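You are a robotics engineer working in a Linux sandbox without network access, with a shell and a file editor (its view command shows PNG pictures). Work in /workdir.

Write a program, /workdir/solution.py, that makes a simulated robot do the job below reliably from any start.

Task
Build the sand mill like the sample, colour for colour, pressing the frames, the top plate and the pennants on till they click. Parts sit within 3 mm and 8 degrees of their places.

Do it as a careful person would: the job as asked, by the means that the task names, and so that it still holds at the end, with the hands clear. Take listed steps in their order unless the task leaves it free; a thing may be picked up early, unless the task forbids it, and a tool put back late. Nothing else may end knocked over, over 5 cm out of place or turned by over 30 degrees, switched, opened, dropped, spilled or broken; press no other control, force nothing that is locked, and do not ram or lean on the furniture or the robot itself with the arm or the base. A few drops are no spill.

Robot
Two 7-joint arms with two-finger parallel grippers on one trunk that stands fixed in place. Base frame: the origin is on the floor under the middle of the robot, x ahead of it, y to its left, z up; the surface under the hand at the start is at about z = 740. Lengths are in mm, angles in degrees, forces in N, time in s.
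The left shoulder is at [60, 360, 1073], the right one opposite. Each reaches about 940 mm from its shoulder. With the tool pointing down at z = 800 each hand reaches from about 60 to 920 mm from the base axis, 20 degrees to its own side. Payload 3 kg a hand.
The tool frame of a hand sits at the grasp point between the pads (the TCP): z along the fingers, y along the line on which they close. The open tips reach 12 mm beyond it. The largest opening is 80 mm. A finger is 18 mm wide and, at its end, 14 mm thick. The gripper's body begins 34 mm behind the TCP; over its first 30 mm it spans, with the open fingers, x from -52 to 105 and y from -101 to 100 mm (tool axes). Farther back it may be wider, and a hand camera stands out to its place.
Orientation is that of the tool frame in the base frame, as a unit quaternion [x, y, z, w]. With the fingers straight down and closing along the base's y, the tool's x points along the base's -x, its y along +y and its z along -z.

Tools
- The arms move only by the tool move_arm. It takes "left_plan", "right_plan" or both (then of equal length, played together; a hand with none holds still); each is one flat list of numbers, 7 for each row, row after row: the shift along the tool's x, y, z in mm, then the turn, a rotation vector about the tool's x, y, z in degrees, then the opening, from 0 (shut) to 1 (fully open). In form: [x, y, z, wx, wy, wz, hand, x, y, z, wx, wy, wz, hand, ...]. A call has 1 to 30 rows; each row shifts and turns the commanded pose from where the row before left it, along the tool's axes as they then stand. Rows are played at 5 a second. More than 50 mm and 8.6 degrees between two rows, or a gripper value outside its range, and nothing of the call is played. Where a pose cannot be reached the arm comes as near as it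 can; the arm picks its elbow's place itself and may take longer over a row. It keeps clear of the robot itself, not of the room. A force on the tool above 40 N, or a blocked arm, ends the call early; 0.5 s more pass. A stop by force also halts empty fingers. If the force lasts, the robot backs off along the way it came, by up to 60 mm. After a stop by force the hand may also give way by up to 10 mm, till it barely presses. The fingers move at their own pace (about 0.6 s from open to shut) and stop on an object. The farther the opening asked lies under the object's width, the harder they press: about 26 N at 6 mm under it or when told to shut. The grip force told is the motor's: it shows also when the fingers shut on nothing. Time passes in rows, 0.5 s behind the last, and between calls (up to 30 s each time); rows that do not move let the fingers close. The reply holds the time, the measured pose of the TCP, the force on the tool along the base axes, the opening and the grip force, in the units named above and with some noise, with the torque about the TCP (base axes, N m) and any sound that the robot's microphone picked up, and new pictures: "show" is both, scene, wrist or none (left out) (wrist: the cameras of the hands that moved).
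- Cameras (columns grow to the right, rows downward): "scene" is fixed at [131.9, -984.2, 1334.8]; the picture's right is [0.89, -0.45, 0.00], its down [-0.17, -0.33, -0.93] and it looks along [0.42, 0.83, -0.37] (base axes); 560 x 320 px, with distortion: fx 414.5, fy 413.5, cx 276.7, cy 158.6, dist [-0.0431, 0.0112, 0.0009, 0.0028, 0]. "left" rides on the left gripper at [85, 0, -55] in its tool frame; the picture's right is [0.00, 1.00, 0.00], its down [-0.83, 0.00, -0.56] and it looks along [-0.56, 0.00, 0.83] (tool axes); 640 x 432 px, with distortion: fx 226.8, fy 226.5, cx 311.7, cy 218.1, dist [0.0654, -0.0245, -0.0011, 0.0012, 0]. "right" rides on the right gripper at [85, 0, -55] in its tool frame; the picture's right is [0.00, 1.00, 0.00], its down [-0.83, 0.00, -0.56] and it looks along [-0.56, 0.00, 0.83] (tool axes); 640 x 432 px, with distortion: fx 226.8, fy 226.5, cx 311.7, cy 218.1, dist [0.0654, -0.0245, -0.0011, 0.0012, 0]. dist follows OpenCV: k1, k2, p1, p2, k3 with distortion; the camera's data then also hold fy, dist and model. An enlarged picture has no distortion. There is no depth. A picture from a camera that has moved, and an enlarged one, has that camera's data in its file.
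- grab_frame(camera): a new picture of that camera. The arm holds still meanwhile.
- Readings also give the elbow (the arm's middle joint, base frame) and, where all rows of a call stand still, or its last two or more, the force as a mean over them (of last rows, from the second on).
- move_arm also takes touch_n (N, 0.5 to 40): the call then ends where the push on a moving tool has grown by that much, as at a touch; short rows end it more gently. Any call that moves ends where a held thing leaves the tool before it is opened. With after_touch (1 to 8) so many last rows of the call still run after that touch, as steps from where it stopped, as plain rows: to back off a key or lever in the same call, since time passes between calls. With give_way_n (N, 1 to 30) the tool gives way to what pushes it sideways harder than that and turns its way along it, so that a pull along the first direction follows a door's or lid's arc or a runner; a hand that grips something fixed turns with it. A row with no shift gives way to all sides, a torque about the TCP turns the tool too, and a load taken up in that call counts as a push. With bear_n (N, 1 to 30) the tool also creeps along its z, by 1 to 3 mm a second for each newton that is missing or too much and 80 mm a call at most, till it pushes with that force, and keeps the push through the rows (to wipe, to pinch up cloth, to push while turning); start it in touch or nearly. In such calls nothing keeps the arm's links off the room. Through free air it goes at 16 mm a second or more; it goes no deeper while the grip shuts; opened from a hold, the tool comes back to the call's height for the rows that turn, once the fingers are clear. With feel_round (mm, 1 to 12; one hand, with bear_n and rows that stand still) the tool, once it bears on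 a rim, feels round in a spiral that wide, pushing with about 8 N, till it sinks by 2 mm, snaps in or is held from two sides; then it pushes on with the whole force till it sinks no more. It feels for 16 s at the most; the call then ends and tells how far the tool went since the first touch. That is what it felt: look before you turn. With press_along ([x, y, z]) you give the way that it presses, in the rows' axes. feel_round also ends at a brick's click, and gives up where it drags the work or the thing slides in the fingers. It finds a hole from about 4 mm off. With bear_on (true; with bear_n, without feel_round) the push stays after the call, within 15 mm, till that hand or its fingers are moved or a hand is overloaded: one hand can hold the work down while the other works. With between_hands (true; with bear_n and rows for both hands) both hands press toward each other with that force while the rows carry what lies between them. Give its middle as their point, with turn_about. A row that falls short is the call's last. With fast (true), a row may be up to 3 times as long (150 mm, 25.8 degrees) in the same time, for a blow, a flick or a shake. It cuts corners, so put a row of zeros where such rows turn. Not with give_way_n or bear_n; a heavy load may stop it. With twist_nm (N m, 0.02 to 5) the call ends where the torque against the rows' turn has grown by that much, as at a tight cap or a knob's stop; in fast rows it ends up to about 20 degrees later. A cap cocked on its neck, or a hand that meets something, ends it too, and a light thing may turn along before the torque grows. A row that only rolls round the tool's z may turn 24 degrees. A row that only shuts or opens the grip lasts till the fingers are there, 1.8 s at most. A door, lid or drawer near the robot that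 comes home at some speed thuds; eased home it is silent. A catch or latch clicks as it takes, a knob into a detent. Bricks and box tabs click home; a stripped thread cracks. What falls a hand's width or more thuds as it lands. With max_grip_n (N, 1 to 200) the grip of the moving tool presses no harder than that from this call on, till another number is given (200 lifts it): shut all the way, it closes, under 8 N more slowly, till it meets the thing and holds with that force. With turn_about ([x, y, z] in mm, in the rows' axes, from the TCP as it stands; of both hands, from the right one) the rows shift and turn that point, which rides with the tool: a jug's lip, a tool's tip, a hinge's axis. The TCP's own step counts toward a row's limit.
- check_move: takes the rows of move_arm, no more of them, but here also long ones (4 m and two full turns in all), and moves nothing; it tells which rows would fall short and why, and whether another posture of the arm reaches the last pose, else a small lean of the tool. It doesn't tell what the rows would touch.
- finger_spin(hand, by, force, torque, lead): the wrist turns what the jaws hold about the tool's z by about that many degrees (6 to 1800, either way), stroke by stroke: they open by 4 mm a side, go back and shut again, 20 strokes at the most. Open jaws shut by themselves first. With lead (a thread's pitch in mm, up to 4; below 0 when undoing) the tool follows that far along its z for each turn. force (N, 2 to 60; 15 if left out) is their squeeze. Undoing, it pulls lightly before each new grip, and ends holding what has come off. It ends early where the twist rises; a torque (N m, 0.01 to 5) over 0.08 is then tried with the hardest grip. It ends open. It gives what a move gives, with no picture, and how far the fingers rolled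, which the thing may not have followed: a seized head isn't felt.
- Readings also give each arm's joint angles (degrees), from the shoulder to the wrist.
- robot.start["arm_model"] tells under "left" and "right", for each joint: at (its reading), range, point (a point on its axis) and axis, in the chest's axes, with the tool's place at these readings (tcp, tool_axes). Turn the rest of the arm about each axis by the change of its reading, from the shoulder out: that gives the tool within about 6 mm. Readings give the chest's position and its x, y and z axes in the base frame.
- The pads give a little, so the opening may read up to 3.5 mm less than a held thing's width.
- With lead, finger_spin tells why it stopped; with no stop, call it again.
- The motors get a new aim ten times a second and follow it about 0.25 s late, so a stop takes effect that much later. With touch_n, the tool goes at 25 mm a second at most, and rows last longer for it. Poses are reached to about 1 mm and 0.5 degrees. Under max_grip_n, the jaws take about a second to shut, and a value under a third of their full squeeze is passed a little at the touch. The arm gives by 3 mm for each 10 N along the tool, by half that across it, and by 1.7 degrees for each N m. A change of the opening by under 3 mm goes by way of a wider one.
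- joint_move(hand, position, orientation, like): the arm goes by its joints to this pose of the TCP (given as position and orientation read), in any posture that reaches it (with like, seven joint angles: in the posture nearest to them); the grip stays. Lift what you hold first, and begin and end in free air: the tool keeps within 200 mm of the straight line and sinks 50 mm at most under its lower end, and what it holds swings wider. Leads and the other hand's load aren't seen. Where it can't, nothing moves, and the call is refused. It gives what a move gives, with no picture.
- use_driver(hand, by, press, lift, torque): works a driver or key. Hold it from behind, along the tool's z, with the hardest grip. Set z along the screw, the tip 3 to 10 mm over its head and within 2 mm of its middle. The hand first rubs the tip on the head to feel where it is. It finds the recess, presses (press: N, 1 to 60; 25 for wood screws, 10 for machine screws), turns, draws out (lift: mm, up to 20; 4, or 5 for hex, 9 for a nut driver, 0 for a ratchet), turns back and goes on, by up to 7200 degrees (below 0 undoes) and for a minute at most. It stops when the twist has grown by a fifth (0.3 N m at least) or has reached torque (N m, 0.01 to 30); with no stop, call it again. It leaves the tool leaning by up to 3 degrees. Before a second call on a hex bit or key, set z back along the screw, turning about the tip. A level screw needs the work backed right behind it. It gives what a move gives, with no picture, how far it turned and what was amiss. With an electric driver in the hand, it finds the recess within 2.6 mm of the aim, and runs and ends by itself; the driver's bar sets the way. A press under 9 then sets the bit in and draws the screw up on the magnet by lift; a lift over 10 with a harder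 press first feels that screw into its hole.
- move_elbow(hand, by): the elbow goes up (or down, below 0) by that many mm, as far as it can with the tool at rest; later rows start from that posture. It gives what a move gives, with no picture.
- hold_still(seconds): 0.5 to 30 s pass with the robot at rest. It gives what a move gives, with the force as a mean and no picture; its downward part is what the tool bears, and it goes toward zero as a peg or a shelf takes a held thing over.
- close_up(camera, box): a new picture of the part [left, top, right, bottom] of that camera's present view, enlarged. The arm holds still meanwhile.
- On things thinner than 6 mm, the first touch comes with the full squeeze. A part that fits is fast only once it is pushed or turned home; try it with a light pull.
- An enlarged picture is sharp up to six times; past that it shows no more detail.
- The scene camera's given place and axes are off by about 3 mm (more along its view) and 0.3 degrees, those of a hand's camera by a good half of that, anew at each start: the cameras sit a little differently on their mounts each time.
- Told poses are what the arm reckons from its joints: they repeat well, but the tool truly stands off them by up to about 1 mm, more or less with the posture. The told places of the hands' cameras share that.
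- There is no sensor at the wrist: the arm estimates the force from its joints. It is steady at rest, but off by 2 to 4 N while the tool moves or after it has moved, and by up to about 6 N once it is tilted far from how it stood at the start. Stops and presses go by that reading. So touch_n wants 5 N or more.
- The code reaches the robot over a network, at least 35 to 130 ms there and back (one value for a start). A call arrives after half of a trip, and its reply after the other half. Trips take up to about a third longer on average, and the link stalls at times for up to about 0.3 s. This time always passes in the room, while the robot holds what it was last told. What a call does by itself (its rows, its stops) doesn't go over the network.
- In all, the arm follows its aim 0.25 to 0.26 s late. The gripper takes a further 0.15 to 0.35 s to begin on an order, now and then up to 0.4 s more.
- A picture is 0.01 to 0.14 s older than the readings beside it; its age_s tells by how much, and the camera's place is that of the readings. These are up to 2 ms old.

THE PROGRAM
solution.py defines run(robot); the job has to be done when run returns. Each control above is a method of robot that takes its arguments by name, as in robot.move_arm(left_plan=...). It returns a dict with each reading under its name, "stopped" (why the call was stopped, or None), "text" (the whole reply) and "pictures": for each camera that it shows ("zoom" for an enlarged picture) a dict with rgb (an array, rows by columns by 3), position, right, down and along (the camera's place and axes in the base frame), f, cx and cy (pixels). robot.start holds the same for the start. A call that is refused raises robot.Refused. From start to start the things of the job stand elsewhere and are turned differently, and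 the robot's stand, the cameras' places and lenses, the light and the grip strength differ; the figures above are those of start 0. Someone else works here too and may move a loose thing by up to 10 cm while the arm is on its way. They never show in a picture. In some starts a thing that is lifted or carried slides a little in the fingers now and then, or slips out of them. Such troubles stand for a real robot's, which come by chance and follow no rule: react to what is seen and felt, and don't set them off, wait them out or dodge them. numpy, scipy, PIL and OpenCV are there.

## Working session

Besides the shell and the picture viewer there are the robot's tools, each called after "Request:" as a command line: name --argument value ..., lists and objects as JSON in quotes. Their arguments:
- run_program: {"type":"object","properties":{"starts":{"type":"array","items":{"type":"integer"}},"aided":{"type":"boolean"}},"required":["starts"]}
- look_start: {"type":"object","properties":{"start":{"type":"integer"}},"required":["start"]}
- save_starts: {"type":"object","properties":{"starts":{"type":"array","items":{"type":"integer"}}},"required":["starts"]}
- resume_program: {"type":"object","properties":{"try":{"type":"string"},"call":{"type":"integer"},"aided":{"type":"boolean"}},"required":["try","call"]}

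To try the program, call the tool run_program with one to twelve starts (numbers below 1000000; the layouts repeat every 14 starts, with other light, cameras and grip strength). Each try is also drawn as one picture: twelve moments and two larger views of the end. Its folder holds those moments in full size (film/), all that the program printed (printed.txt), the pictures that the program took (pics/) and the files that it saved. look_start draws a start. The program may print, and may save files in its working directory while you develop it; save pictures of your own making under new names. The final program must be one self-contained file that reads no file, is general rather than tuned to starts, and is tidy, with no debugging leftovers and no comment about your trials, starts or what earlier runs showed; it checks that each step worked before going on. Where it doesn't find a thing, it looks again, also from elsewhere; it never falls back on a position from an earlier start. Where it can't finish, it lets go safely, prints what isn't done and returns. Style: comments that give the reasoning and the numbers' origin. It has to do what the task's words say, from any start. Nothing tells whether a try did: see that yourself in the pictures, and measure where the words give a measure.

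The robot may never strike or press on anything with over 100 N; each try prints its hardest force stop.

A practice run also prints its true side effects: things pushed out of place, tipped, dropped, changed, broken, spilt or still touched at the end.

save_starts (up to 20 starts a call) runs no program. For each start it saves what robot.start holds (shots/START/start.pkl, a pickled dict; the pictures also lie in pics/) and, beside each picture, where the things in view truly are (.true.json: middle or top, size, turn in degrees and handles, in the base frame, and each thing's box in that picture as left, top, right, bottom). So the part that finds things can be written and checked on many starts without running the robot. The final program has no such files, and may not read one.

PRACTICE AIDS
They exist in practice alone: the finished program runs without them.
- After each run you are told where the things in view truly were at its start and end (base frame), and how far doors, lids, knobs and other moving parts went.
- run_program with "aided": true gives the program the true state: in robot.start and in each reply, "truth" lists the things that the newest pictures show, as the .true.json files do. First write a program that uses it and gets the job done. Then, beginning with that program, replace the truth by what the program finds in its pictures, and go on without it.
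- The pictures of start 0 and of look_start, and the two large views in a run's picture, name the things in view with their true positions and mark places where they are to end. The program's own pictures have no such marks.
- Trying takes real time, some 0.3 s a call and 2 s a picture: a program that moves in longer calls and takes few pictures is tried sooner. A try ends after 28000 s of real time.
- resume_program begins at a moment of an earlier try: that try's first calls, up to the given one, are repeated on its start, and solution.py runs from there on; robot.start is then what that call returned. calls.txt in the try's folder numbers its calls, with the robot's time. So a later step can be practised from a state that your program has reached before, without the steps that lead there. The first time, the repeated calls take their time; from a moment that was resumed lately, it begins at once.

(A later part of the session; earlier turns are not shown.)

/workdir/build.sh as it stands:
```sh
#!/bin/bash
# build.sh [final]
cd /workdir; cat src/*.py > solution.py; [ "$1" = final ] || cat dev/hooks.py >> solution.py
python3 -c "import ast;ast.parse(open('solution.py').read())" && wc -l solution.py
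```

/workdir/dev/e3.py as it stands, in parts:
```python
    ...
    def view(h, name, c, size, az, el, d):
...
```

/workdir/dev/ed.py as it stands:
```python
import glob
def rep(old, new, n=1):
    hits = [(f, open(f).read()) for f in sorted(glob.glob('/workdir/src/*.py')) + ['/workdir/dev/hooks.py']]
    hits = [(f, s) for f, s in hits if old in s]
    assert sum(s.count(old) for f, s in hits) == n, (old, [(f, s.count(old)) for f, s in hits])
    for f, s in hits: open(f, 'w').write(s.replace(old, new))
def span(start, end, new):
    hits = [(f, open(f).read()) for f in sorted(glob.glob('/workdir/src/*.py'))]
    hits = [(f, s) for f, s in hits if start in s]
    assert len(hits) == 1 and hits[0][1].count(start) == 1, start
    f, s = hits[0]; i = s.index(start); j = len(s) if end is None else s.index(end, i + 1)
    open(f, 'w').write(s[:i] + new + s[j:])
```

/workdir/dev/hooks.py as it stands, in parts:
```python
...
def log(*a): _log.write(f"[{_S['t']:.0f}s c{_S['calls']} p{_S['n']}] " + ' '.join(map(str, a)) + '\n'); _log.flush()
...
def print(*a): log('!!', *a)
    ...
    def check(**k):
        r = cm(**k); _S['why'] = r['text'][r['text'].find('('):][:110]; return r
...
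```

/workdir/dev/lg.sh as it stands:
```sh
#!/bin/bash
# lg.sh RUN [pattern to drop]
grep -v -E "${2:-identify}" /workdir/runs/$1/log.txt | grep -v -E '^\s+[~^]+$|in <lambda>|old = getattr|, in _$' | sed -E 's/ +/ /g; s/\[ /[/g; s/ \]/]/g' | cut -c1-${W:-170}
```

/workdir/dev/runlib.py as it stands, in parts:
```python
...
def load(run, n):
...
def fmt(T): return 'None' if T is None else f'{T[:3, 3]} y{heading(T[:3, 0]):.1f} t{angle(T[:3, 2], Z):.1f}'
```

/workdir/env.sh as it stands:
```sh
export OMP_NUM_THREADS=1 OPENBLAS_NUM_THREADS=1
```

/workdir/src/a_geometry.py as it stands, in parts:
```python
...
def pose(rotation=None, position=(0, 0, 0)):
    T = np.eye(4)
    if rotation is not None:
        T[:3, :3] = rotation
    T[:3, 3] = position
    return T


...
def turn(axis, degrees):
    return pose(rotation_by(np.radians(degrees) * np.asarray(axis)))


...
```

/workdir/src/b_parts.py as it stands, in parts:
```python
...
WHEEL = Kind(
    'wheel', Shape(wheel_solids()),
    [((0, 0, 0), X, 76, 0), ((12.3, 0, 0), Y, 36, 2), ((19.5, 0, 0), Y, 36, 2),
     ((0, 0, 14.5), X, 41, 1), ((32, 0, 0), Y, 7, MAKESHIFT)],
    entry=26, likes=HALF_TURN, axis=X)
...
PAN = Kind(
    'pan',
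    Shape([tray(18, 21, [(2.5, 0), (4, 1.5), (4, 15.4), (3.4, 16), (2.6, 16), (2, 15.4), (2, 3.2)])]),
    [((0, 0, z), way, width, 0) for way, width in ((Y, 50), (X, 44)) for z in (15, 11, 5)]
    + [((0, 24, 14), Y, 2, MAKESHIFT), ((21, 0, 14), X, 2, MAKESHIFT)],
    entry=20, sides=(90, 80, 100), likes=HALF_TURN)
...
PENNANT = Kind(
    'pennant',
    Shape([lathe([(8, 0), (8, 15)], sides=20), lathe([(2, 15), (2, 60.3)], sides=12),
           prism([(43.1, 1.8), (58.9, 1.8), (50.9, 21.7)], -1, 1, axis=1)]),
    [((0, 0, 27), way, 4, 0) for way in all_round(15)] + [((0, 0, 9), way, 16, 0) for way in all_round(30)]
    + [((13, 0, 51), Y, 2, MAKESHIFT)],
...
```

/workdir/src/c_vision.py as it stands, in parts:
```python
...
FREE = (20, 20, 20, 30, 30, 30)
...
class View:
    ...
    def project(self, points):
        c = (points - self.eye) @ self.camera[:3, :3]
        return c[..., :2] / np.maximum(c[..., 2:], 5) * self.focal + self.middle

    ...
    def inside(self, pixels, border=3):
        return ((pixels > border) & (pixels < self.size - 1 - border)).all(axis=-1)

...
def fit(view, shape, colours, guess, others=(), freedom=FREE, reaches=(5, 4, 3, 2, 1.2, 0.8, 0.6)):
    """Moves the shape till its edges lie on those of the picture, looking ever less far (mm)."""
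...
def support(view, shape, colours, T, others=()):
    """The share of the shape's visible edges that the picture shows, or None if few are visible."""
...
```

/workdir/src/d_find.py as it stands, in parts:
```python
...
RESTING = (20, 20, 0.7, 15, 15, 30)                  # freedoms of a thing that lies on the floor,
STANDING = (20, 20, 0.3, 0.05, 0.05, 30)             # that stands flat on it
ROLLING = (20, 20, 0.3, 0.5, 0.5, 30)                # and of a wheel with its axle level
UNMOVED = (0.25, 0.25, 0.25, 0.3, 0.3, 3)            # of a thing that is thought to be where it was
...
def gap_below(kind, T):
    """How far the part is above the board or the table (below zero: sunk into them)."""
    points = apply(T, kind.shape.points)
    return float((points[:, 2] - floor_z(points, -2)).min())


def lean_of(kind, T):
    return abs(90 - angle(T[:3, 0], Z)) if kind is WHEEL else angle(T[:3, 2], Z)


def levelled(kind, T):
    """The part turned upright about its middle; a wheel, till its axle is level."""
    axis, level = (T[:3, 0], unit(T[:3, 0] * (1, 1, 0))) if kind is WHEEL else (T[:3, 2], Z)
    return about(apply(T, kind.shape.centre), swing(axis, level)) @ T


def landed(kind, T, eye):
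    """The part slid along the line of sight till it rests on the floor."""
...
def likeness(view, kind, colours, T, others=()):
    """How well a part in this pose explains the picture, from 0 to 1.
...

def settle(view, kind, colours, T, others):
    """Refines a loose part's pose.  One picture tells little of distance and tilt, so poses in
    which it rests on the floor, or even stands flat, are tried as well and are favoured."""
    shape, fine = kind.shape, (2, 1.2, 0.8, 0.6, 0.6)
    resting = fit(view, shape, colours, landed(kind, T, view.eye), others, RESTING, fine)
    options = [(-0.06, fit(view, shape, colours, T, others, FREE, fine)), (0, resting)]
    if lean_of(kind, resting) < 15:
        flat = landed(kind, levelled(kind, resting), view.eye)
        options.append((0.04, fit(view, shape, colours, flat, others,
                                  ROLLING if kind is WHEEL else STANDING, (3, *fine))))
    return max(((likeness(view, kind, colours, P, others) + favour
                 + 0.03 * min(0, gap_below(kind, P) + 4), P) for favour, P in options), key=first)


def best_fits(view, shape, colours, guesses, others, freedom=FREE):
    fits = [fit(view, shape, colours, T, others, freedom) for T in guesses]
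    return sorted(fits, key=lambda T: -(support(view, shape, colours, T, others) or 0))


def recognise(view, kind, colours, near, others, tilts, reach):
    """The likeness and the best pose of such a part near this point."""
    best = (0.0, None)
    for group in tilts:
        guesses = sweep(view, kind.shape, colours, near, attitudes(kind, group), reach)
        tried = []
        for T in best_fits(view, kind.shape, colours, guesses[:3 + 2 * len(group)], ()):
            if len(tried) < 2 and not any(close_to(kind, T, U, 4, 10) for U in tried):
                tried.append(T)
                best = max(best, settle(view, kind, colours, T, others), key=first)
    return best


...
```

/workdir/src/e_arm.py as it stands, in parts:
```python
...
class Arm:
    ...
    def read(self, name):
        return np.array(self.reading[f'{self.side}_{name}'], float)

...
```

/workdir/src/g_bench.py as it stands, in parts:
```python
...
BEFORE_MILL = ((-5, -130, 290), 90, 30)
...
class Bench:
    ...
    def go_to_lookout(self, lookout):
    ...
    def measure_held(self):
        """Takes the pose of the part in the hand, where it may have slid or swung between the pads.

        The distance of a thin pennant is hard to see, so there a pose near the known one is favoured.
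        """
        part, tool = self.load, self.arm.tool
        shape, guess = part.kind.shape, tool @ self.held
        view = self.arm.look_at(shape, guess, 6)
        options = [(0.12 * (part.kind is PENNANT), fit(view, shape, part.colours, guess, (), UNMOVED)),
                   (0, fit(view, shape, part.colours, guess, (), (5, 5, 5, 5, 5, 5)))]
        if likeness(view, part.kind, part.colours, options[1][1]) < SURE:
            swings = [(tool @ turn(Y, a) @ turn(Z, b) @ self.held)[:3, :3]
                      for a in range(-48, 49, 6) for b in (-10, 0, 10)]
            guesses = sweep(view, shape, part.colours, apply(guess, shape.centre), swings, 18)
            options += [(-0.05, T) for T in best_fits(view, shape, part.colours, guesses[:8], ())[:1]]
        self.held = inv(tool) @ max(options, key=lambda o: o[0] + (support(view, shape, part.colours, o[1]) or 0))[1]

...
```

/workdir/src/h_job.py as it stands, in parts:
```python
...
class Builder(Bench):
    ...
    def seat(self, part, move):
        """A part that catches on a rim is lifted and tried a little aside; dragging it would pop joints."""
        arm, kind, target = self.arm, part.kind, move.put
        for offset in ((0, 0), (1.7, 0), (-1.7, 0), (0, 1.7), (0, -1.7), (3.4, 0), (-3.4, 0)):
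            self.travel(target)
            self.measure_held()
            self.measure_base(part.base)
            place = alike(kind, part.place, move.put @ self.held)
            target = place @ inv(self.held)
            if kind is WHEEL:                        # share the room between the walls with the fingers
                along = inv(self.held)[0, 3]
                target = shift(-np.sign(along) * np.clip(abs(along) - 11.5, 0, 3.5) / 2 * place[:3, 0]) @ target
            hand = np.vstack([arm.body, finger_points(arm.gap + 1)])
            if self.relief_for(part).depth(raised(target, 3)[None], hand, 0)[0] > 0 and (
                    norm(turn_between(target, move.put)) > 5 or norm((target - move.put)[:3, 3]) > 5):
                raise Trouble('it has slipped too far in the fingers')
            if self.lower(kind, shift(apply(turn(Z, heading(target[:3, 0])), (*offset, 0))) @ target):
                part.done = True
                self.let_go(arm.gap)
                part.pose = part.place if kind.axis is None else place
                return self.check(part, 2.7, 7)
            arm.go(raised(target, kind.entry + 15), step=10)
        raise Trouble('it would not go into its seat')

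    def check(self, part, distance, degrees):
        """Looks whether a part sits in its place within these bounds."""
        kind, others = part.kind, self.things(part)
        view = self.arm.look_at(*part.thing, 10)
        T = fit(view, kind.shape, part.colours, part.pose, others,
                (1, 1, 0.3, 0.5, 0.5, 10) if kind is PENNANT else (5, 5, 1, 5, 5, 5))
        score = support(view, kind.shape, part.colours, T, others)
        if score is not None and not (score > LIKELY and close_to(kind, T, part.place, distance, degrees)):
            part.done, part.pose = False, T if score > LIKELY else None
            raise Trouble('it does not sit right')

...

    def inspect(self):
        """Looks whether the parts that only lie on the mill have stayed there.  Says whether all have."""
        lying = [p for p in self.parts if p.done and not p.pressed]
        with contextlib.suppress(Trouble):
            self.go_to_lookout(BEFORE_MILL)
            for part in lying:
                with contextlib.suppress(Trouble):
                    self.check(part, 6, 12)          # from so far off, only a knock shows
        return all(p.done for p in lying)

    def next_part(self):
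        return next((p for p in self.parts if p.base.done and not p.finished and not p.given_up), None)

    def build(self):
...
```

```bash
cd /workdir && . ./env.sh; python3 - <<'E'
exec(open('dev/ed.py').read())
span("def settle(", "def best_fits(", '''def refine(view, kind, colours, guess, others, *bounds):
    """Fits a part.  Seen edge-on, a flag's two faces pass for each other, so it is also tried that much turned."""
    T = fit(view, kind.shape, colours, guess, others, *bounds)
    if kind is not PENNANT:
        return T
    return best_fits(view, kind.shape, colours, [T @ turn(Z, a) for a in (0, -6, 6)], others, UNMOVED, (0.8, 0.6))[0]


def settle(view, kind, colours, T, others):
    """Refines a loose part's pose.  One picture tells little of distance and tilt, so poses in
    which it rests on the floor, or even stands flat, are tried as well and are favoured."""
    fine = (2, 1.2, 0.8, 0.6, 0.6)
    resting = refine(view, kind, colours, landed(kind, T, view.eye), others, RESTING, fine)
    options = [(-0.06, refine(view, kind, colours, T, others, FREE, fine)), (0, resting)]
    if lean_of(kind, resting) < 15:
        flat = landed(kind, levelled(kind, resting), view.eye)
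        options.append((0.04, refine(view, kind, colours, flat, others,
                                     ROLLING if kind is WHEEL else STANDING, (3, *fine))))
    return max(((likeness(view, kind, colours, P, others) + favour
                 + 0.03 * min(0, gap_below(kind, P) + 4), P) for favour, P in options), key=first)


''')
span("def best_fits(", "def recognise(", "")
rep("def refine(", '''def best_fits(view, shape, colours, guesses, others, *bounds):
    fits = [fit(view, shape, colours, T, others, *bounds) for T in guesses]
    return sorted(fits, key=lambda T: -(support(view, shape, colours, T, others) or 0))


def refine(''')
rep("""        options = [(0.12 * (part.kind is PENNANT), fit(view, shape, part.colours, guess, (), UNMOVED)),
                   (0, fit(view, shape, part.colours, guess, (), (5, 5, 5, 5, 5, 5)))]""",
"""        options = [(favour, refine(view, part.kind, part.colours, guess, (), freedom))
                   for favour, freedom in ((0.12 * (part.kind is PENNANT), UNMOVED), (0, (5, 5, 5, 5, 5, 5)))]""")
rep("""        T = fit(view, kind.shape, part.colours, part.pose, others,
                (1, 1""", """        T = refine(view, kind, part.colours, part.pose, others,
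                   (1, 1""")
rep("return self.check(part, 2.7, 7)", "return self.check(part, 4, 7)       # the seats have under 3 mm of play")
span("    def inspect(self):", "    def next_part(", '''    def inspect(self):
        """Looks whether the parts that lie open on the mill have stayed there.  Says whether all have."""
        built_on = [p.base for p in self.parts if p.done and p.kind.clicks]
        lying = [p for p in self.parts
                 if p.done and not p.pressed and not (p.kind in (PAN, WHEEL) and p.base in built_on)]
        with contextlib.suppress(Trouble):
            self.go_to_lookout(BEFORE_MILL)
            for part in lying:
                with contextlib.suppress(Trouble):
                    self.check(part, 6, 12)          # from so far off, only a knock shows
        return all(p.done for p in lying)

''')
E
./build.sh; cat > /tmp/t.py <<'E'
exec(open('/workdir/dev/runlib.py').read())
for n in (97,109,126,138,150,162,93,96,121):
    v,d=load('023_start0',n)
    for p in d['parts'][-2:]:
        if p.pose is not None and v.inside(v.project(p.pose[:3,3][None]))[0]:
            o=d['things'](p)
            s,T=settle(v,p.kind,p.colours,fit(v,p.kind.shape,p.colours,p.pose,o),o); print(n,round(s,2),fmt(T))
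E
python3 /tmp/t.py;  W=170 dev/lg.sh 023_start2 'identify|short at' | sed -n '/MOVE red frame/,/MOVE pink/p' | head -40
```

```text
2203 solution.py
97 0.58 [105.23 -99.81   0.04] y120.4 t0.1
109 0.7 [105.27 -99.78  -0.04] y119.9 t0.1
126 0.8 [ 250.34 -119.38    0.11] y39.8 t0.1
138 0.79 [ 250.25 -119.24    0.12] y39.7 t0.0
150 0.81 [ 250.31 -119.24    0.05] y39.7 t0.1
162 0.8 [ 250.48 -119.96    0.05] y39.7 t0.1
93 0.67 [ 170.04 -146.06  -11.93] y176.2 t0.1
93 0.04 [ 249.21 -118.42    0.02] y36.0 t0.0
96 0.91 [104.2  -98.15   0.02] y120.1 t0.1
121 0.89 [104.27 -98.58  -0.06] y119.7 t0.1
[126s c101 p41] MOVE red frame ASIDE right cost 8.0 w70 s0 [-20. 97. 46.] yaw90 pitch20 roll-0 -> [17. -81. 46.] yaw90 pitch20 roll0
[142s c103 p42] measure red frame [-20.4 97.7 -1.1] y0.1 t0.0 moved[-0.4 -1. -1.] s0.76 err[0.1 0.3 -1.1]
[148s c109 p43] held d [0.7 -0.1 -0.3] [0.1 0.1 -0.] gap 69.8 s0.76 err[-0.1 -0.1 -1.]
[151s c111 p44] held d [-0. 0. -0.] [-0. -0. -0.1] gap 69.8 s0.78 err[-0.7 0.3 -0.5]
[158s c117 p45] measure red frame [17.5 -79.7 -0.8] y-0.3 t0.0 moved[-0.1 0.3 -1.6] s0.80 err[-0.4 0.9 -0.8]
[167s c119 p45] MOVE blue frame seat left cost 6.8 w48 s0 [-113. 104. 46.] yaw121 pitch20 roll-0 -> [-51. 1. 69.] yaw-0 pitch20 roll-0
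[174s c121 p46] measure blue frame [-128.7 129.2 -0.5] y120.6 t0.0 moved[-0.8 -0.8 -0.4] s0.74 err[-0.2 0. -0.5]
[180s c127 p47] held d [0.2 -0.1 -0.] [0.1 -0.3 0.1] gap 47.5 s0.75 err[-0.2 -0.6 -0.6]
[185s c129 p48] held d [-0.2 -0. 0.2] [0.1 0. -0.] gap 47.5 s0.62 err[0.5 -0.2 -1.8]
[185s c130 p49] base teal foot [-1. 0.7 -1.7] y0.1 t0.0 d [0.2 0.2 -0.3] s0.71 err[-0.7 0.2 -1.7]
[193s c137 p49] lower True off [0.1 -0.1 2.9] F [-1.6 -0.5 -0.3] calls 7
[197s c141 p50] check blue frame [-0.3 0.1 1.5] [-0. -0.1 -0.] s0.88
[207s c150 p50] heard snap
[207s c150 p50] press blue frame left [-21. 1. 94.] yaw63 pitch-0 roll-0 calls 5 z95.2/lag0.6/F[-2 -2 3] z94.5/lag0.6/F[-2 -2 3]
[208s c152 p50] MOVE yellow wheel seat left cost 0.4 w76 s0 [-228. 3. 22.] yaw90 pitch0 roll-0 -> [-21. 1. 55.] yaw90 pitch0 roll-0
[212s c154 p51] measure yellow wheel [-228.7 1.8 17.9] y-180.0 t1.9 moved[-0.6 -0.8 -0.2] s0.78 err[-0.4 -0.2 -0.1]
[219s c160 p52] held d [0.1 0. 0.1] [-0.4 0. 0.2] gap 75.0 s0.75 err[-0.8 -0.9 -0.9]
[222s c162 p53] held d [-0. -0. 0.1] [-0. -0. -0.] gap 75.0 s0.76 err[-0.1 0. -0.3]
[222s c163 p54] base blue frame [-21.3 1.2 23.5] y0.1 t0.0 d [-0.4 0.5 1.3] s0.89 err[-0. 0.8 -0.5]
[238s c181 p54] lower True off [0.3 0.1 -0.1] F [-3.2 0.5 4.4] calls 18
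[242s c185 p55] check yellow wheel [0.8 -0.6 0.5] [0. -0.2 -0.4] s0.81
[251s c187 p55] MOVE red pennant ASIDE right cost 17.5 w4 s0 [57. 111. 33.] yaw-135 pitch-30 roll-0 -> [182. -71. 33.] yaw180 pitch-30 roll0
[259s c189 p56] measure red pennant [61. 113.2 0.1] y74.2 t0.0 moved[1.3 -0.4 0.1] s0.89 err[0.4 0.2 0.3]
[266s c195 p57] held d [0.1 0.1 0.1] [0.7 -0.1 -1.] gap 3.5 s0.79 err[1.1 0.4 0.]
[274s c198 p58] held d [0. -0. 0.] [0.2 -0.1 -0.2] gap 3.5 s0.78 err[1.4 -0.2 0.5]
[281s c204 p59] measure red pennant [184.3 -71.9 0.1] y29.5 t0.0 moved[-0.9 0.2 -0.8] s0.91 err[0.4 -0.3 0.2]
[281s c205 p59] MOVE red frame seat right cost 0.4 w70 s0 [17. -80. 46.] yaw90 pitch0 roll-0 -> [-21. 1. 122.] yaw90 pitch-0 roll-0
[288s c207 p60] measure red frame [17.8 -80.2 -0.8] y-0.4 t0.0 moved[0.3 -0.6 0.] s0.80 err[-0.1 0.3 -0.8]
[294s c213 p61] held d [19.3 -7.1 -11.2] [-2.3 48.3 -5.1] gap 59.8 s0.07 err[4.4 2. 37.3]
[296s c214 p61] STOP right stopped in row 1 (right hand): the held thing left the tool; the commanded pose is now the measured one [] [18. -80. 83.] yaw90 pitch0 roll0 [3
[296s c214 p61] !! red frame: stopped in row 1 (right hand): the held thing left the tool; the commanded pose is now the measured one
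[302s c220 p63] measure white top plate [-84.7 -84.7 -0.6] y0.1 t0.0 moved[-0.3 -1. 0.] s0.88 err[0.4 0.1 -0.6]
[307s c224 p66] measure red pennant [227.4 -94. 0.] y0.3 t0.0 moved[0.3 -0.6 -0.1] s0.90 err[-0.6 0.1 0.2]
[312s c228 p68] check white pan [0.4 2.2 0.5] [1.9 -0.9 -0.4] s0.80
[312s c229 p69] check purple pail [-0.2 1.7 0.8] [-0.3 0.5 0.] s0.77
[312s c230 p70] check yellow wheel [0.3 -0.1 0.2] [-0. 0.3 0.] s0.78
[312s c231 p70] MOVE red frame seat right cost 0.4 w70 s0 [21. -81. 46.] yaw90 pitch0 roll-0 -> [-21. 1. 122.] yaw90 pitch-0 roll-0
[318s c233 p71] measure red frame None 
[318s c233 p71] !! red frame: it has moved
[331s c241 p75] measure red frame [87.2 -90. -0.4] y-1.5 t0.0 moved[0.3 -1.7 -0.3] s0.83 err[0.3 -0.7 -0.4]
```

Request:
run_program --starts '[5,6,7,9,12,13,14]' --aided true

```text
start 5: the program ran to its end; ended at 666 s after 513 calls; force stops 0; side effects: none; picture: runs/026_start5/film.png
truly, at the start (base frame, mm): white catch pan middle [630.0, -95.0, 760.0], turned -2.0 degrees; purple pail middle [874.0, -138.0, 754.0], turned -46.0 degrees; yellow mill wheel middle [717.0, 158.0, 770.0], turned -90.0 degrees; pink mill wheel middle [639.0, 191.0, 770.0], turned -92.0 degrees; orange mill wheel middle [717.0, 58.0, 770.0], turned -90.0 degrees; yellow hopper middle [690.0, -302.0, 773.0], turned -90.0 degrees; green sieve middle [682.0, -207.0, 760.0], turned -90.0 degrees; blue frame middle [854.0, 72.0, 779.0], turned 168.0 degrees; red frame middle [794.0, -99.0, 781.0], turned -93.0 degrees; green frame middle [789.0, 152.0, 781.0], turned 92.0 degrees; white top plate middle [630.0, 15.0, 761.0], turned -90.0 degrees; red pennant middle [575.0, -92.0, 770.0], turned -61.0 degrees; red pennant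 middle [605.0, -331.0, 782.0], turned 141.0 degrees; sample mill middle [793.0, -261.0, 878.0], turned -90.0 degrees; paddle wheel axle middle [675.0, -459.0, 770.0], turned -90.0 degrees; teal mill foot middle [715.0, -71.0, 767.0], turned -90.0 degrees
truly, at the end (base frame, mm): white catch pan middle [715.0, -49.0, 765.0], turned 89.0 degrees; purple pail middle [715.0, -113.0, 771.0], turned -12.0 degrees; yellow mill wheel middle [716.0, -50.0, 805.0], turned -90.0 degrees; pink mill wheel middle [716.0, -49.0, 857.0], turned -91.0 degrees; orange mill wheel middle [716.0, -51.0, 909.0], turned -91.0 degrees; yellow hopper middle [716.0, -50.0, 952.0], turned -91.0 degrees; green sieve middle [716.0, -50.0, 974.0], turned -74.0 degrees; blue frame middle [716.0, -50.0, 805.0], turned 90.0 degrees; red frame middle [716.0, -50.0, 857.0], turned -91.0 degrees; green frame middle [716.0, -50.0, 909.0], turned 89.0 degrees; white top plate middle [716.0, -50.0, 941.0], turned -91.0 degrees; red pennant middle [715.0, -101.0, 973.0], turned -91.0 degrees; red pennant middle [716.0, -13.0, 973.0], turned -91.0 degrees

start 6: the program ran to its end; ended at 629 s after 502 calls; force stops 0; side effects: none; picture: runs/026_start6/film.png
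truly, at the start (base frame, mm): white catch pan middle [630.0, 5.0, 760.0], turned -2.0 degrees; purple pail middle [594.0, -108.0, 766.0], turned -54.0 degrees; yellow mill wheel middle [717.0, 258.0, 770.0], turned -90.0 degrees; pink mill wheel middle [622.0, 261.0, 770.0], turned 5.0 degrees; orange mill wheel middle [757.0, 160.0, 770.0], turned 60.0 degrees; yellow hopper middle [690.0, -202.0, 773.0], turned -90.0 degrees; green sieve middle [689.0, -114.0, 760.0], turned -170.0 degrees; blue frame middle [839.0, 158.0, 781.0], turned -100.0 degrees; red frame middle [858.0, 44.0, 778.0], turned -66.0 degrees; green frame middle [859.0, 279.0, 778.0], turned 180.0 degrees; white top plate middle [630.0, 115.0, 761.0], turned -90.0 degrees; red pennant middle [579.0, 121.0, 770.0], turned 108.0 degrees; red pennant middle [783.0, -38.0, 782.0], turned 126.0 degrees; sample mill middle [793.0, -161.0, 878.0], turned -90.0 degrees; paddle wheel axle middle [675.0, -359.0, 770.0], turned -90.0 degrees; steel weight middle [645.0, -468.0, 757.0], turned -86.0 degrees
truly, at the end (base frame, mm): white catch pan middle [716.0, 49.0, 765.0], turned -90.0 degrees; purple pail middle [716.0, -15.0, 771.0], turned -53.0 degrees; yellow mill wheel middle [716.0, 49.0, 805.0], turned -90.0 degrees; pink mill wheel middle [716.0, 51.0, 857.0], turned 90.0 degrees; orange mill wheel middle [716.0, 50.0, 909.0], turned 90.0 degrees; yellow hopper middle [716.0, 50.0, 952.0], turned -90.0 degrees; green sieve middle [716.0, 50.0, 974.0], turned 175.0 degrees; blue frame middle [716.0, 50.0, 805.0], turned -90.0 degrees; red frame middle [716.0, 50.0, 857.0], turned -90.0 degrees; green frame middle [716.0, 50.0, 909.0], turned 90.0 degrees; white top plate middle [716.0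, 50.0, 941.0], turned -90.0 degrees; red pennant middle [716.0, -1.0, 973.0], turned -90.0 degrees; red pennant middle [715.0, 87.0, 973.0], turned -90.0 degrees

start 7: the program ran to its end; ended at 457 s after 262 calls; force stops 0; side effects: none; picture: runs/026_start7/film.png
truly, at the start (base frame, mm): white catch pan middle [736.0, -342.0, 756.0], turned 56.0 degrees; purple pail middle [717.0, 98.0, 754.0], turned 43.0 degrees; yellow mill wheel middle [471.0, 109.0, 770.0], turned 33.0 degrees; pink mill wheel middle [459.0, 14.0, 770.0], turned -45.0 degrees; orange mill wheel middle [522.0, 71.0, 770.0], turned -138.0 degrees; yellow hopper middle [808.0, -256.0, 773.0], turned -45.0 degrees; green sieve middle [735.0, -194.0, 760.0], turned -45.0 degrees; blue frame middle [627.0, 49.0, 781.0], turned -117.0 degrees; red frame middle [740.0, -16.0, 781.0], turned -126.0 degrees; green frame middle [567.0, 185.0, 781.0], turned -176.0 degrees; white top plate middle [527.0, -34.0, 761.0], turned -137.0 degrees; red pennant middle [604.0, -210.0, 770.0], turned 139.0 degrees; red pennant middle [785.0, -61.0, 782.0], turned -92.0 degrees; teal mill foot middle [662.0, -75.0, 767.0], turned -45.0 degrees; sample mill middle [852.0, -155.0, 878.0], turned -45.0 degrees; mill work board middle [663.0, -72.0, 751.0], turned -45.0 degrees
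truly, at the end (base frame, mm): white catch pan middle [646.0, -59.0, 765.0], turned 135.0 degrees; purple pail middle [691.0, -104.0, 771.0], turned 101.0 degrees; yellow mill wheel middle [471.0, 109.0, 770.0], turned 33.0 degrees; pink mill wheel middle [459.0, 14.0, 770.0], turned -45.0 degrees; orange mill wheel middle [522.0, 71.0, 770.0], turned -138.0 degrees; yellow hopper middle [808.0, -256.0, 773.0], turned -45.0 degrees; green sieve middle [735.0, -194.0, 760.0], turned -45.0 degrees; blue frame middle [599.0, -126.0, 781.0], turned -135.0 degrees; red frame middle [658.0, -204.0, 781.0], turned -46.0 degrees; green frame middle [567.0, 185.0, 781.0], turned -176.0 degrees; white top plate middle [527.0, -34.0, 761.0], turned -137.0 degrees; red pennant middle [604.0, -210.0, 770.0], turned 139.0 degrees; red pennant middle [785.0, -60.0, 782.0], turned -92.0 degrees

start 9: the program ran to its end; ended at 691 s after 530 calls; force stops 0; side effects: none; picture: runs/026_start9/film.png
truly, at the start (base frame, mm): white catch pan middle [630.0, -145.0, 760.0], turned -2.0 degrees; purple pail middle [595.0, -222.0, 766.0], turned 47.0 degrees; yellow mill wheel middle [717.0, 108.0, 770.0], turned -90.0 degrees; pink mill wheel middle [625.0, 148.0, 770.0], turned 11.0 degrees; orange mill wheel middle [717.0, 8.0, 770.0], turned -90.0 degrees; yellow hopper middle [642.0, -294.0, 772.0], turned 5.0 degrees; green sieve middle [704.0, -267.0, 760.0], turned 36.0 degrees; blue frame middle [843.0, 3.0, 781.0], turned 107.0 degrees; red frame middle [865.0, -143.0, 776.0], turned -88.0 degrees; green frame middle [805.0, 108.0, 781.0], turned -87.0 degrees; white top plate middle [630.0, -35.0, 761.0], turned -90.0 degrees; red pennant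 middle [782.0, -198.0, 782.0], turned -17.0 degrees; red pennant middle [595.0, -377.0, 782.0], turned 152.0 degrees; sample mill middle [793.0, -311.0, 878.0], turned -90.0 degrees; teal mill foot middle [715.0, -121.0, 767.0], turned -90.0 degrees; paddle wheel axle middle [675.0, -509.0, 770.0], turned -90.0 degrees
truly, at the end (base frame, mm): white catch pan middle [716.0, -99.0, 765.0], turned 90.0 degrees; purple pail middle [716.0, -164.0, 771.0], turned 47.0 degrees; yellow mill wheel middle [716.0, -100.0, 805.0], turned -90.0 degrees; pink mill wheel middle [716.0, -100.0, 857.0], turned -90.0 degrees; orange mill wheel middle [716.0, -98.0, 909.0], turned -89.0 degrees; yellow hopper middle [716.0, -100.0, 952.0], turned 1.0 degrees; green sieve middle [716.0, -100.0, 974.0], turned 97.0 degrees; blue frame middle [716.0, -100.0, 805.0], turned 90.0 degrees; red frame middle [716.0, -100.0, 857.0], turned -90.0 degrees; green frame middle [716.0, -100.0, 909.0], turned -89.0 degrees; white top plate middle [716.0, -100.0, 941.0], turned -89.0 degrees; red pennant middle [715.0, -63.0, 973.0], turned -89.0 degrees; red pennant middle [716.0, -151.0, 973.0], turned -90.0 degrees

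start 12: the program ran to its end; ended at 680 s after 521 calls; force stops 0; side effects: none; picture: runs/026_start12/film.png
truly, at the start (base frame, mm): white catch pan middle [599.0, 62.0, 760.0], turned 13.0 degrees; purple pail middle [601.0, -69.0, 766.0], turned -3.0 degrees; yellow mill wheel middle [717.0, 308.0, 770.0], turned -90.0 degrees; pink mill wheel middle [611.0, 319.0, 770.0], turned -114.0 degrees; orange mill wheel middle [717.0, 208.0, 770.0], turned -90.0 degrees; yellow hopper middle [690.0, -152.0, 773.0], turned -90.0 degrees; green sieve middle [670.0, -79.0, 760.0], turned -3.0 degrees; blue frame middle [802.0, 156.0, 781.0], turned 72.0 degrees; red frame middle [861.0, 58.0, 778.0], turned 107.0 degrees; green frame middle [809.0, 333.0, 781.0], turned 79.0 degrees; white top plate middle [629.0, 201.0, 761.0], turned -6.0 degrees; red pennant middle [698.0, -16.0, 782.0], turned 167.0 degrees; red pennant middle [617.0, -228.0, 763.0], turned 140.0 degrees; sample mill middle [793.0, -111.0, 878.0], turned -90.0 degrees; paddle wheel axle middle [675.0, -309.0, 770.0], turned -90.0 degrees; yellow cabin middle [715.0, -418.0, 768.0], turned -85.0 degrees
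truly, at the end (base frame, mm): white catch pan middle [716.0, 99.0, 765.0], turned 90.0 degrees; purple pail middle [715.0, 36.0, 771.0], turned -5.0 degrees; yellow mill wheel middle [715.0, 100.0, 805.0], turned -90.0 degrees; pink mill wheel middle [715.0, 100.0, 857.0], turned -90.0 degrees; orange mill wheel middle [715.0, 97.0, 909.0], turned -90.0 degrees; yellow hopper middle [715.0, 100.0, 952.0], turned -89.0 degrees; green sieve middle [715.0, 100.0, 974.0], turned 13.0 degrees; blue frame middle [715.0, 100.0, 805.0], turned 90.0 degrees; red frame middle [715.0, 100.0, 857.0], turned 90.0 degrees; green frame middle [715.0, 100.0, 909.0], turned 90.0 degrees; white top plate middle [715.0, 100.0, 941.0], turned -90.0 degrees; red pennant middle [715.0, 49.0, 973.0], turned -90.0 degrees; red pennant middle [617.0, -228.0, 763.0], turned 141.0 degrees

start 13: the program ran to its end; ended at 720 s after 550 calls; force stops 0; side effects: none; picture: runs/026_start13/film.png
truly, at the start (base frame, mm): white catch pan middle [673.0, -35.0, 760.0], turned -56.0 degrees; purple pail middle [654.0, -138.0, 766.0], turned 36.0 degrees; yellow mill wheel middle [767.0, 208.0, 770.0], turned -90.0 degrees; pink mill wheel middle [684.0, 185.0, 770.0], turned -90.0 degrees; orange mill wheel middle [787.0, 115.0, 770.0], turned 106.0 degrees; yellow hopper middle [740.0, -252.0, 773.0], turned -90.0 degrees; green sieve middle [761.0, -139.0, 760.0], turned -93.0 degrees; blue frame middle [894.0, 94.0, 781.0], turned -61.0 degrees; red frame middle [876.0, -71.0, 781.0], turned -116.0 degrees; green frame middle [907.0, 181.0, 779.0], turned 3.0 degrees; white top plate middle [680.0, 65.0, 761.0], turned -90.0 degrees; red pennant middle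 [614.0, -230.0, 770.0], turned 138.0 degrees; red pennant middle [654.0, -298.0, 782.0], turned -172.0 degrees; sample mill middle [843.0, -211.0, 878.0], turned -90.0 degrees; paddle wheel axle middle [725.0, -409.0, 770.0], turned -90.0 degrees; teal mill foot middle [765.0, -21.0, 767.0], turned -90.0 degrees
truly, at the end (base frame, mm): white catch pan middle [765.0, 1.0, 765.0], turned -90.0 degrees; purple pail middle [766.0, -64.0, 771.0], turned 37.0 degrees; yellow mill wheel middle [766.0, 1.0, 805.0], turned -90.0 degrees; pink mill wheel middle [766.0, -1.0, 857.0], turned -90.0 degrees; orange mill wheel middle [766.0, 1.0, 909.0], turned 90.0 degrees; yellow hopper middle [766.0, 0.0, 952.0], turned -87.0 degrees; green sieve middle [766.0, 0.0, 974.0], turned -63.0 degrees; blue frame middle [766.0, 0.0, 805.0], turned -90.0 degrees; red frame middle [766.0, 0.0, 857.0], turned -90.0 degrees; green frame middle [766.0, 0.0, 909.0], turned -90.0 degrees; white top plate middle [766.0, 0.0, 941.0], turned -89.0 degrees; red pennant middle [765.0, 37.0, 973.0], turned -90.0 degrees; red pennant middle [766.0, -51.0, 973.0], turned -89.0 degrees

start 14: the program ran to its end; ended at 859 s after 602 calls; force stops 0; side effects: none; picture: runs/026_start14/film.png
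truly, at the start (base frame, mm): white catch pan middle [632.0, 7.0, 758.0], turned 154.0 degrees; purple pail middle [623.0, -82.0, 759.0], turned -141.0 degrees; yellow mill wheel middle [767.0, 258.0, 770.0], turned -90.0 degrees; pink mill wheel middle [678.0, 269.0, 770.0], turned 143.0 degrees; orange mill wheel middle [767.0, 158.0, 770.0], turned -90.0 degrees; yellow hopper middle [740.0, -202.0, 773.0], turned -90.0 degrees; green sieve middle [711.0, -124.0, 760.0], turned -159.0 degrees; blue frame middle [865.0, 148.0, 781.0], turned 100.0 degrees; red frame middle [885.0, 27.0, 781.0], turned 32.0 degrees; green frame middle [911.0, 252.0, 777.0], turned 93.0 degrees; white top plate middle [680.0, 115.0, 761.0], turned -90.0 degrees; red pennant middle [618.0, -135.0, 770.0], turned 87.0 degrees; red pennant middle [650.0, -227.0, 782.0], turned -50.0 degrees; paddle wheel axle middle [725.0, -359.0, 770.0], turned -90.0 degrees; sample mill middle [843.0, -161.0, 878.0], turned -90.0 degrees; steel weight middle [695.0, -468.0, 757.0], turned -86.0 degrees
truly, at the end (base frame, mm): white catch pan middle [765.0, 49.0, 765.0], turned -90.0 degrees; purple pail middle [766.0, -15.0, 771.0], turned 128.0 degrees; yellow mill wheel middle [766.0, 49.0, 805.0], turned -90.0 degrees; pink mill wheel middle [766.0, 50.0, 857.0], turned 90.0 degrees; orange mill wheel middle [766.0, 51.0, 909.0], turned -90.0 degrees; yellow hopper middle [766.0, 49.0, 952.0], turned -93.0 degrees; green sieve middle [766.0, 48.0, 974.0], turned -173.0 degrees; blue frame middle [766.0, 49.0, 805.0], turned 90.0 degrees; red frame middle [766.0, 49.0, 857.0], turned 90.0 degrees; green frame middle [766.0, 49.0, 909.0], turned 90.0 degrees; white top plate middle [766.0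, 49.0, 941.0], turned 90.0 degrees; red pennant middle [766.0, 86.0, 973.0], turned -90.0 degrees; red pennant middle [765.0, -2.0, 973.0], turned -91.0 degrees
```

```bash
cd /workdir && cat > dev/sum.sh <<'E'
#!/bin/bash
for d in $(ls -dv /workdir/runs/$1_*); do echo "== $(basename $d) snaps $(grep -c 'heard.*snap' $d/log.txt) moves $(grep -c MOVE $d/log.txt) misses $(grep -c 'lower False' $d/log.txt)"; grep -E "heard|!!|STOP|CHECK|CRASH|Error" $d/log.txt | grep -v "heard snap$" | sed -E 's/ +/ /g' | cut -c1-${W:-150}; done
E
chmod +x dev/sum.sh; dev/sum.sh 026
```

```text
== 026_start5 snaps 6 moves 15 misses 0
[586s c461 p99] !! red pennant: no grasp is within reach
[666s c513 p115] !! The sand mill is built.
== 026_start6 snaps 6 moves 15 misses 0
[628s c502 p106] !! The sand mill is built.
== 026_start7 snaps 0 moves 11 misses 0
[52s c36 p30] !! white pan: no grasp is within reach
[79s c46 p34] !! white pan: no grasp is within reach
[118s c62 p41] !! white pan: it has moved
[150s c75 p46] !! white pan: it has moved
[334s c197 p74] STOP right stopped in row 4 (right hand): the force on the tool changed by as much as was asked; the commanded pose now lies on the ro
[334s c197 p74] !! blue frame: stopped in row 4 (right hand): the force on the tool changed by as much as was asked; the commanded pose now lies on th
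[368s c213 p80] STOP right stopped in row 4 (right hand): the force on the tool changed by as much as was asked; the commanded pose now lies on the ro
[368s c213 p80] !! blue frame: stopped in row 4 (right hand): the force on the tool changed by as much as was asked; the commanded pose now lies on th
[401s c229 p86] STOP right stopped in row 4 (right hand): the force on the tool changed by as much as was asked; the commanded pose now lies on the ro
[401s c229 p86] !! blue frame: stopped in row 4 (right hand): the force on the tool changed by as much as was asked; the commanded pose now lies on th
[434s c246 p93] STOP right stopped in row 4 (right hand): the force on the tool changed by as much as was asked; the commanded pose now lies on the ro
[434s c246 p93] !! blue frame: stopped in row 4 (right hand): the force on the tool changed by as much as was asked; the commanded pose now lies on th
[456s c262 p100] !! Not done: the blue frame is not in its place; the yellow wheel is not in its place; the red frame is not in its place; the pink wh
== 026_start9 snaps 6 moves 16 misses 1
[691s c530 p114] !! The sand mill is built.
== 026_start12 snaps 5 moves 14 misses 1
[610s c468 p101] !! red pennant: no grasp is within reach
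[627s c480 p107] !! red pennant: no grasp is within reach
[644s c492 p113] !! red pennant: no grasp is within reach
[660s c504 p119] !! red pennant: no grasp is within reach
[680s c521 p128] !! Not done: the red pennant is not in its place
== 026_start13 snaps 8 moves 14 misses 4
[402s c299 p74] heard pop
[403s c300 p74] heard pop
[720s c550 p111] !! The sand mill is built.
== 026_start14 snaps 6 moves 18 misses 1
[144s c81 p38] STOP left stopped in row 14 (left hand): the held thing left the tool; the commanded pose is now the measured one [] [ 52. -24. 69.] ya
[144s c81 p38] !! purple pail: stopped in row 14 (left hand): the held thing left the tool; the commanded pose is now the measured one
[465s c339 p83] STOP left stopped in row 7 (left hand): the held thing left the tool; the commanded pose is now the measured one [] [-136. 5. 172.] ya
[465s c339 p83] !! orange wheel: stopped in row 7 (left hand): the held thing left the tool; the commanded pose is now the measured one
[620s c458 p105] STOP right stopped in row 3 (right hand): the force on the tool changed by as much as was asked; the commanded pose now lies on the r
[620s c458 p105] !! green sieve: stopped in row 3 (right hand): the force on the tool changed by as much as was asked; the commanded pose now lies on 
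[859s c602 p139] !! The sand mill is built.
```

```bash
cd /workdir && . ./env.sh; W=250 dev/lg.sh 026_start7 'identify|short at|check' | sed -E 's/stopped in row.*reached//; s/the force on the tool changed[^[]*//' | sed -n '3,62p' | cut -c1-175
```

```text
[40s c27 p22] sample blue yellow red pink green orange
[40s c29 p24] measure white pan [73.1 92. 16.7] y-176.9 t44.5 moved[-4.4 3.5 0.6] s0.51 err[-169.2 230.8 18.4]
[52s c36 p30] !! white pan: no grasp is within reach
[68s c41 p32] measure white pan [73. 89.5 17.9] y-171.1 t43.9 moved[-0.1 -2.5 1.3] s0.47 err[-169.3 228.3 19.7]
[79s c46 p34] !! white pan: no grasp is within reach
[87s c51 p36] measure white pan None 
[109s c59 p40] MOVE white pan ASIDE right cost 16.4 w50 s0 [37. -185. 17.] yaw90 pitch7 roll-12 -> [-5. -98. 26.] yaw60 pitch-0 roll0
[118s c62 p41] measure white pan None 
[118s c62 p41] !! white pan: it has moved
[139s c73 p45] MOVE white pan ASIDE right cost 16.4 w50 s0 [117. -180. 15.] yaw90 pitch7 roll-3 -> [1. -89. 26.] yaw-120 pitch-0 roll0
[150s c75 p46] measure white pan None 
[150s c75 p46] !! white pan: it has moved
[158s c80 p48] measure green sieve [137.4 -31.7 -0.] y-10.8 t0.0 moved[0.7 -0.9 -0.3] s0.74 err[1.4 -1.4 0.5]
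[167s c87 p51] MOVE white pan seat right cost 0.8 w50 s0 [243. -137. 14.] yaw101 pitch9 roll-4 -> [-21. 0. 23.] yaw-180 pitch-10 roll0
[173s c90 p52] measure white pan [242.4 -130.6 -3.9] y101.1 t19.7 moved[-0.6 0.5 -0.5] s0.66 err[0.1 -0.1 -0.3]
[180s c96 p53] held d [0.2 0.1 0.6] [-0.1 -0.2 -0.7] gap 49.4 s0.69 err[0.2 -0.3 -0.8]
[184s c98 p54] held d [-0.1 -0.1 0.1] [0.6 -0. 0.6] gap 49.4 s0.75 err[0.7 0.2 -0.5]
[184s c99 p55] base teal foot [-0.7 1.3 -1.3] y0.6 t0.0 d [-0.7 1.3 -1.3] s0.86 err[-0.6 0.3 -1.3]
[196s c113 p55] lower True off [-0. 0.5 1.5] F [-0.1 0.1 0.7] calls 14
[200s c118 p56] MOVE blue frame ASIDE right cost 5.7 w70 s0 [-112. 63. 46.] yaw-162 pitch-0 roll0 -> [-7. -80. 46.] yaw180 pitch-0 roll0
[214s c120 p57] measure blue frame [-112.7 63.1 -0.8] y108.5 t0.0 moved[-1. 0.2 -0.4] s0.83 err[0.4 0.2 -0.8]
[221s c126 p58] held d [0.7 -0.2 -0.5] [0.4 0. 0.1] gap 69.5 s0.83 err[0.8 0. -0.8]
[224s c128 p59] held d [0. -0. 0.] [0. 0. 0.] gap 69.5 s0.82 err[0.1 -0. -0.7]
[231s c134 p60] measure blue frame [-7.7 -79.5 -0.5] y90.4 t0.0 moved[-0.1 0.2 -0.8] s0.81 err[0.2 0.1 -0.5]
[231s c135 p60] MOVE red frame ASIDE right cost 23.8 w12 s0 [33. 72. 33.] yaw10 pitch10 roll-0 -> [118. -71. 35.] yaw90 pitch-2 roll-0
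[248s c137 p61] measure red frame [13.3 98.1 -0.6] y99.5 t0.0 moved[-0.5 -0.2 -0.2] s0.79 err[0.8 0.1 -0.6]
[255s c143 p62] held d [0.2 0.1 0.3] [0.2 -0. -0.] gap 11.8 s0.68 err[0.6 -0.1 -0.7]
[260s c145 p63] held d [0.1 -0. 0.] [-0. -0.1 0.1] gap 11.8 s0.74 err[0.1 0.6 -1.1]
[267s c151 p64] measure red frame [89.1 -91.9 -0.6] y-0.2 t0.0 moved[0.3 -0.1 -5.9] s0.82 err[-0.1 0.3 -0.6]
[267s c152 p64] MOVE purple pail ASIDE right cost 15.5 w32 s0 [-85. 153. 14.] yaw75 pitch30 roll0 -> [-119. 69. 26.] yaw105 pitch30 roll0
[275s c154 p65] measure purple pail [-84.3 160.8 -11.8] y0.3 t0.0 moved[-0.7 0.2 0.1] s0.70 err[0.7 -0.7 0.2]
[284s c160 p66] held d [0.2 -0. 0.2] [0.1 -0.1 -0.1] gap 30.8 s0.72 err[0.2 -0.4 -0.1]
[286s c162 p67] held d [0.4 0. -0.2] [0.1 -0.1 -0.] gap 30.8 s0.77 err[0.7 -1. 0.2]
[293s c168 p68] measure purple pail [-121.5 76.3 -0.2] y108.5 t0.0 moved[0. 0.3 -0.8] s0.79 err[0.9 -1.3 -0.2]
[293s c169 p68] MOVE purple pail seat right cost 0.4 w32 s0 [-122. 76. 26.] yaw150 pitch0 roll-0 -> [43. 2. 29.] yaw180 pitch0 roll-0
[298s c171 p69] measure purple pail [-121.2 77.1 0.2] y106.6 t0.0 moved[0.3 0.7 0.4] s0.70 err[1.2 -0.6 0.2]
[304s c177 p70] held d [0. -0.3 -0.3] [1. -0. 0.] gap 29.6 s0.78 err[1.1 -0.7 -0.5]
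[307s c179 p71] held d [0. 0.1 0.] [-0.2 0. 0.] gap 29.6 s0.72 err[1.8 -0. 0.]
[307s c180 p72] base teal foot [-1.3 1.3 -1.2] y0.4 t0.0 d [-0.6 -0. 0.1] s0.86 err[-1.2 0.3 -1.2]
[315s c188 p72] lower True off [0.1 -0.2 1.7] F [-0.4 -2.4 3.6] calls 8
[318s c193 p73] MOVE red pennant ASIDE right cost 12.8 w4 s0 [66. 98. 31.] yaw-136 pitch-30 roll0 -> [-137. 90. 31.] yaw-150 pitch-30 roll0
[331s c195 p74] measure red pennant [71.7 104.3 0.2] y-46.5 t0.1 moved[-0.1 1.2 0.1] s0.95 err[0.3 0.7 0.3]
[334s c197 p74] STOP right stopped in row 4 (right hand): [] [67. 100. 67.] yaw-137 pitch-30 roll-0 [22.6 52. -0.4 85.4
[334s c197 p74] !! blue frame: stopped in row 4 (right hand): 
[351s c209 p79] MOVE red pennant ASIDE right cost 12.8 w4 s0 [66. 99. 31.] yaw-137 pitch-30 roll-0 -> [-137. 90. 31.] yaw-150 pitch-30 roll0
[364s c211 p80] measure red pennant [72. 104.6 0.2] y-46.5 t0.1 moved[0.4 0.3 0.1] s0.95 err[0.7 0.9 0.4]
[368s c213 p80] STOP right stopped in row 4 (right hand): [] [67. 100. 67.] yaw-136 pitch-30 roll0 [30.7 52.3 -9.6 86.8
[368s c213 p80] !! blue frame: stopped in row 4 (right hand): 
[384s c225 p85] MOVE red pennant ASIDE right cost 12.8 w4 s0 [67. 99. 31.] yaw-136 pitch-30 roll-0 -> [-137. 90. 31.] yaw-150 pitch-30 roll0
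[398s c227 p86] measure red pennant [71.7 104.5 0.3] y-46.3 t0.1 moved[-0.4 -0.1 0.1] s0.95 err[0.3 0.9 0.5]
[401s c229 p86] STOP right stopped in row 4 (right hand): [] [67. 100. 67.] yaw-136 pitch-30 roll-0 [37.7 53.4 -17.2 87
[401s c229 p86] !! blue frame: stopped in row 4 (right hand): 
[410s c234 p88] measure red pennant [72.7 103. 0.2] y-46.0 t0.1 moved[1. -1.5 -0.2] s0.80 err[2.1 -1.2 0.3]
[418s c242 p92] MOVE red pennant ASIDE right cost 12.8 w4 s0 [67. 98. 31.] yaw-136 pitch-30 roll0 -> [-137. 90. 31.] yaw-150 pitch-30 roll0
[431s c244 p93] measure red pennant [71.7 104.7 0.2] y-46.2 t0.1 moved[-1. 1.7 0.] s0.95 err[1.1 0.4 0.3]
[434s c246 p93] STOP right stopped in row 4 (right hand): [] [67. 100. 67.] yaw-136 pitch-30 roll-0 [45. 55.8 -24.7 87.
[434s c246 p93] !! blue frame: stopped in row 4 (right hand): 
[456s c262 p100] !! Not done: the blue frame is not in its place; the yellow wheel is not in its place; the red frame is not in its place; the pink wheel is not in its place; 
[456s c262 p100] END cpu 168
```

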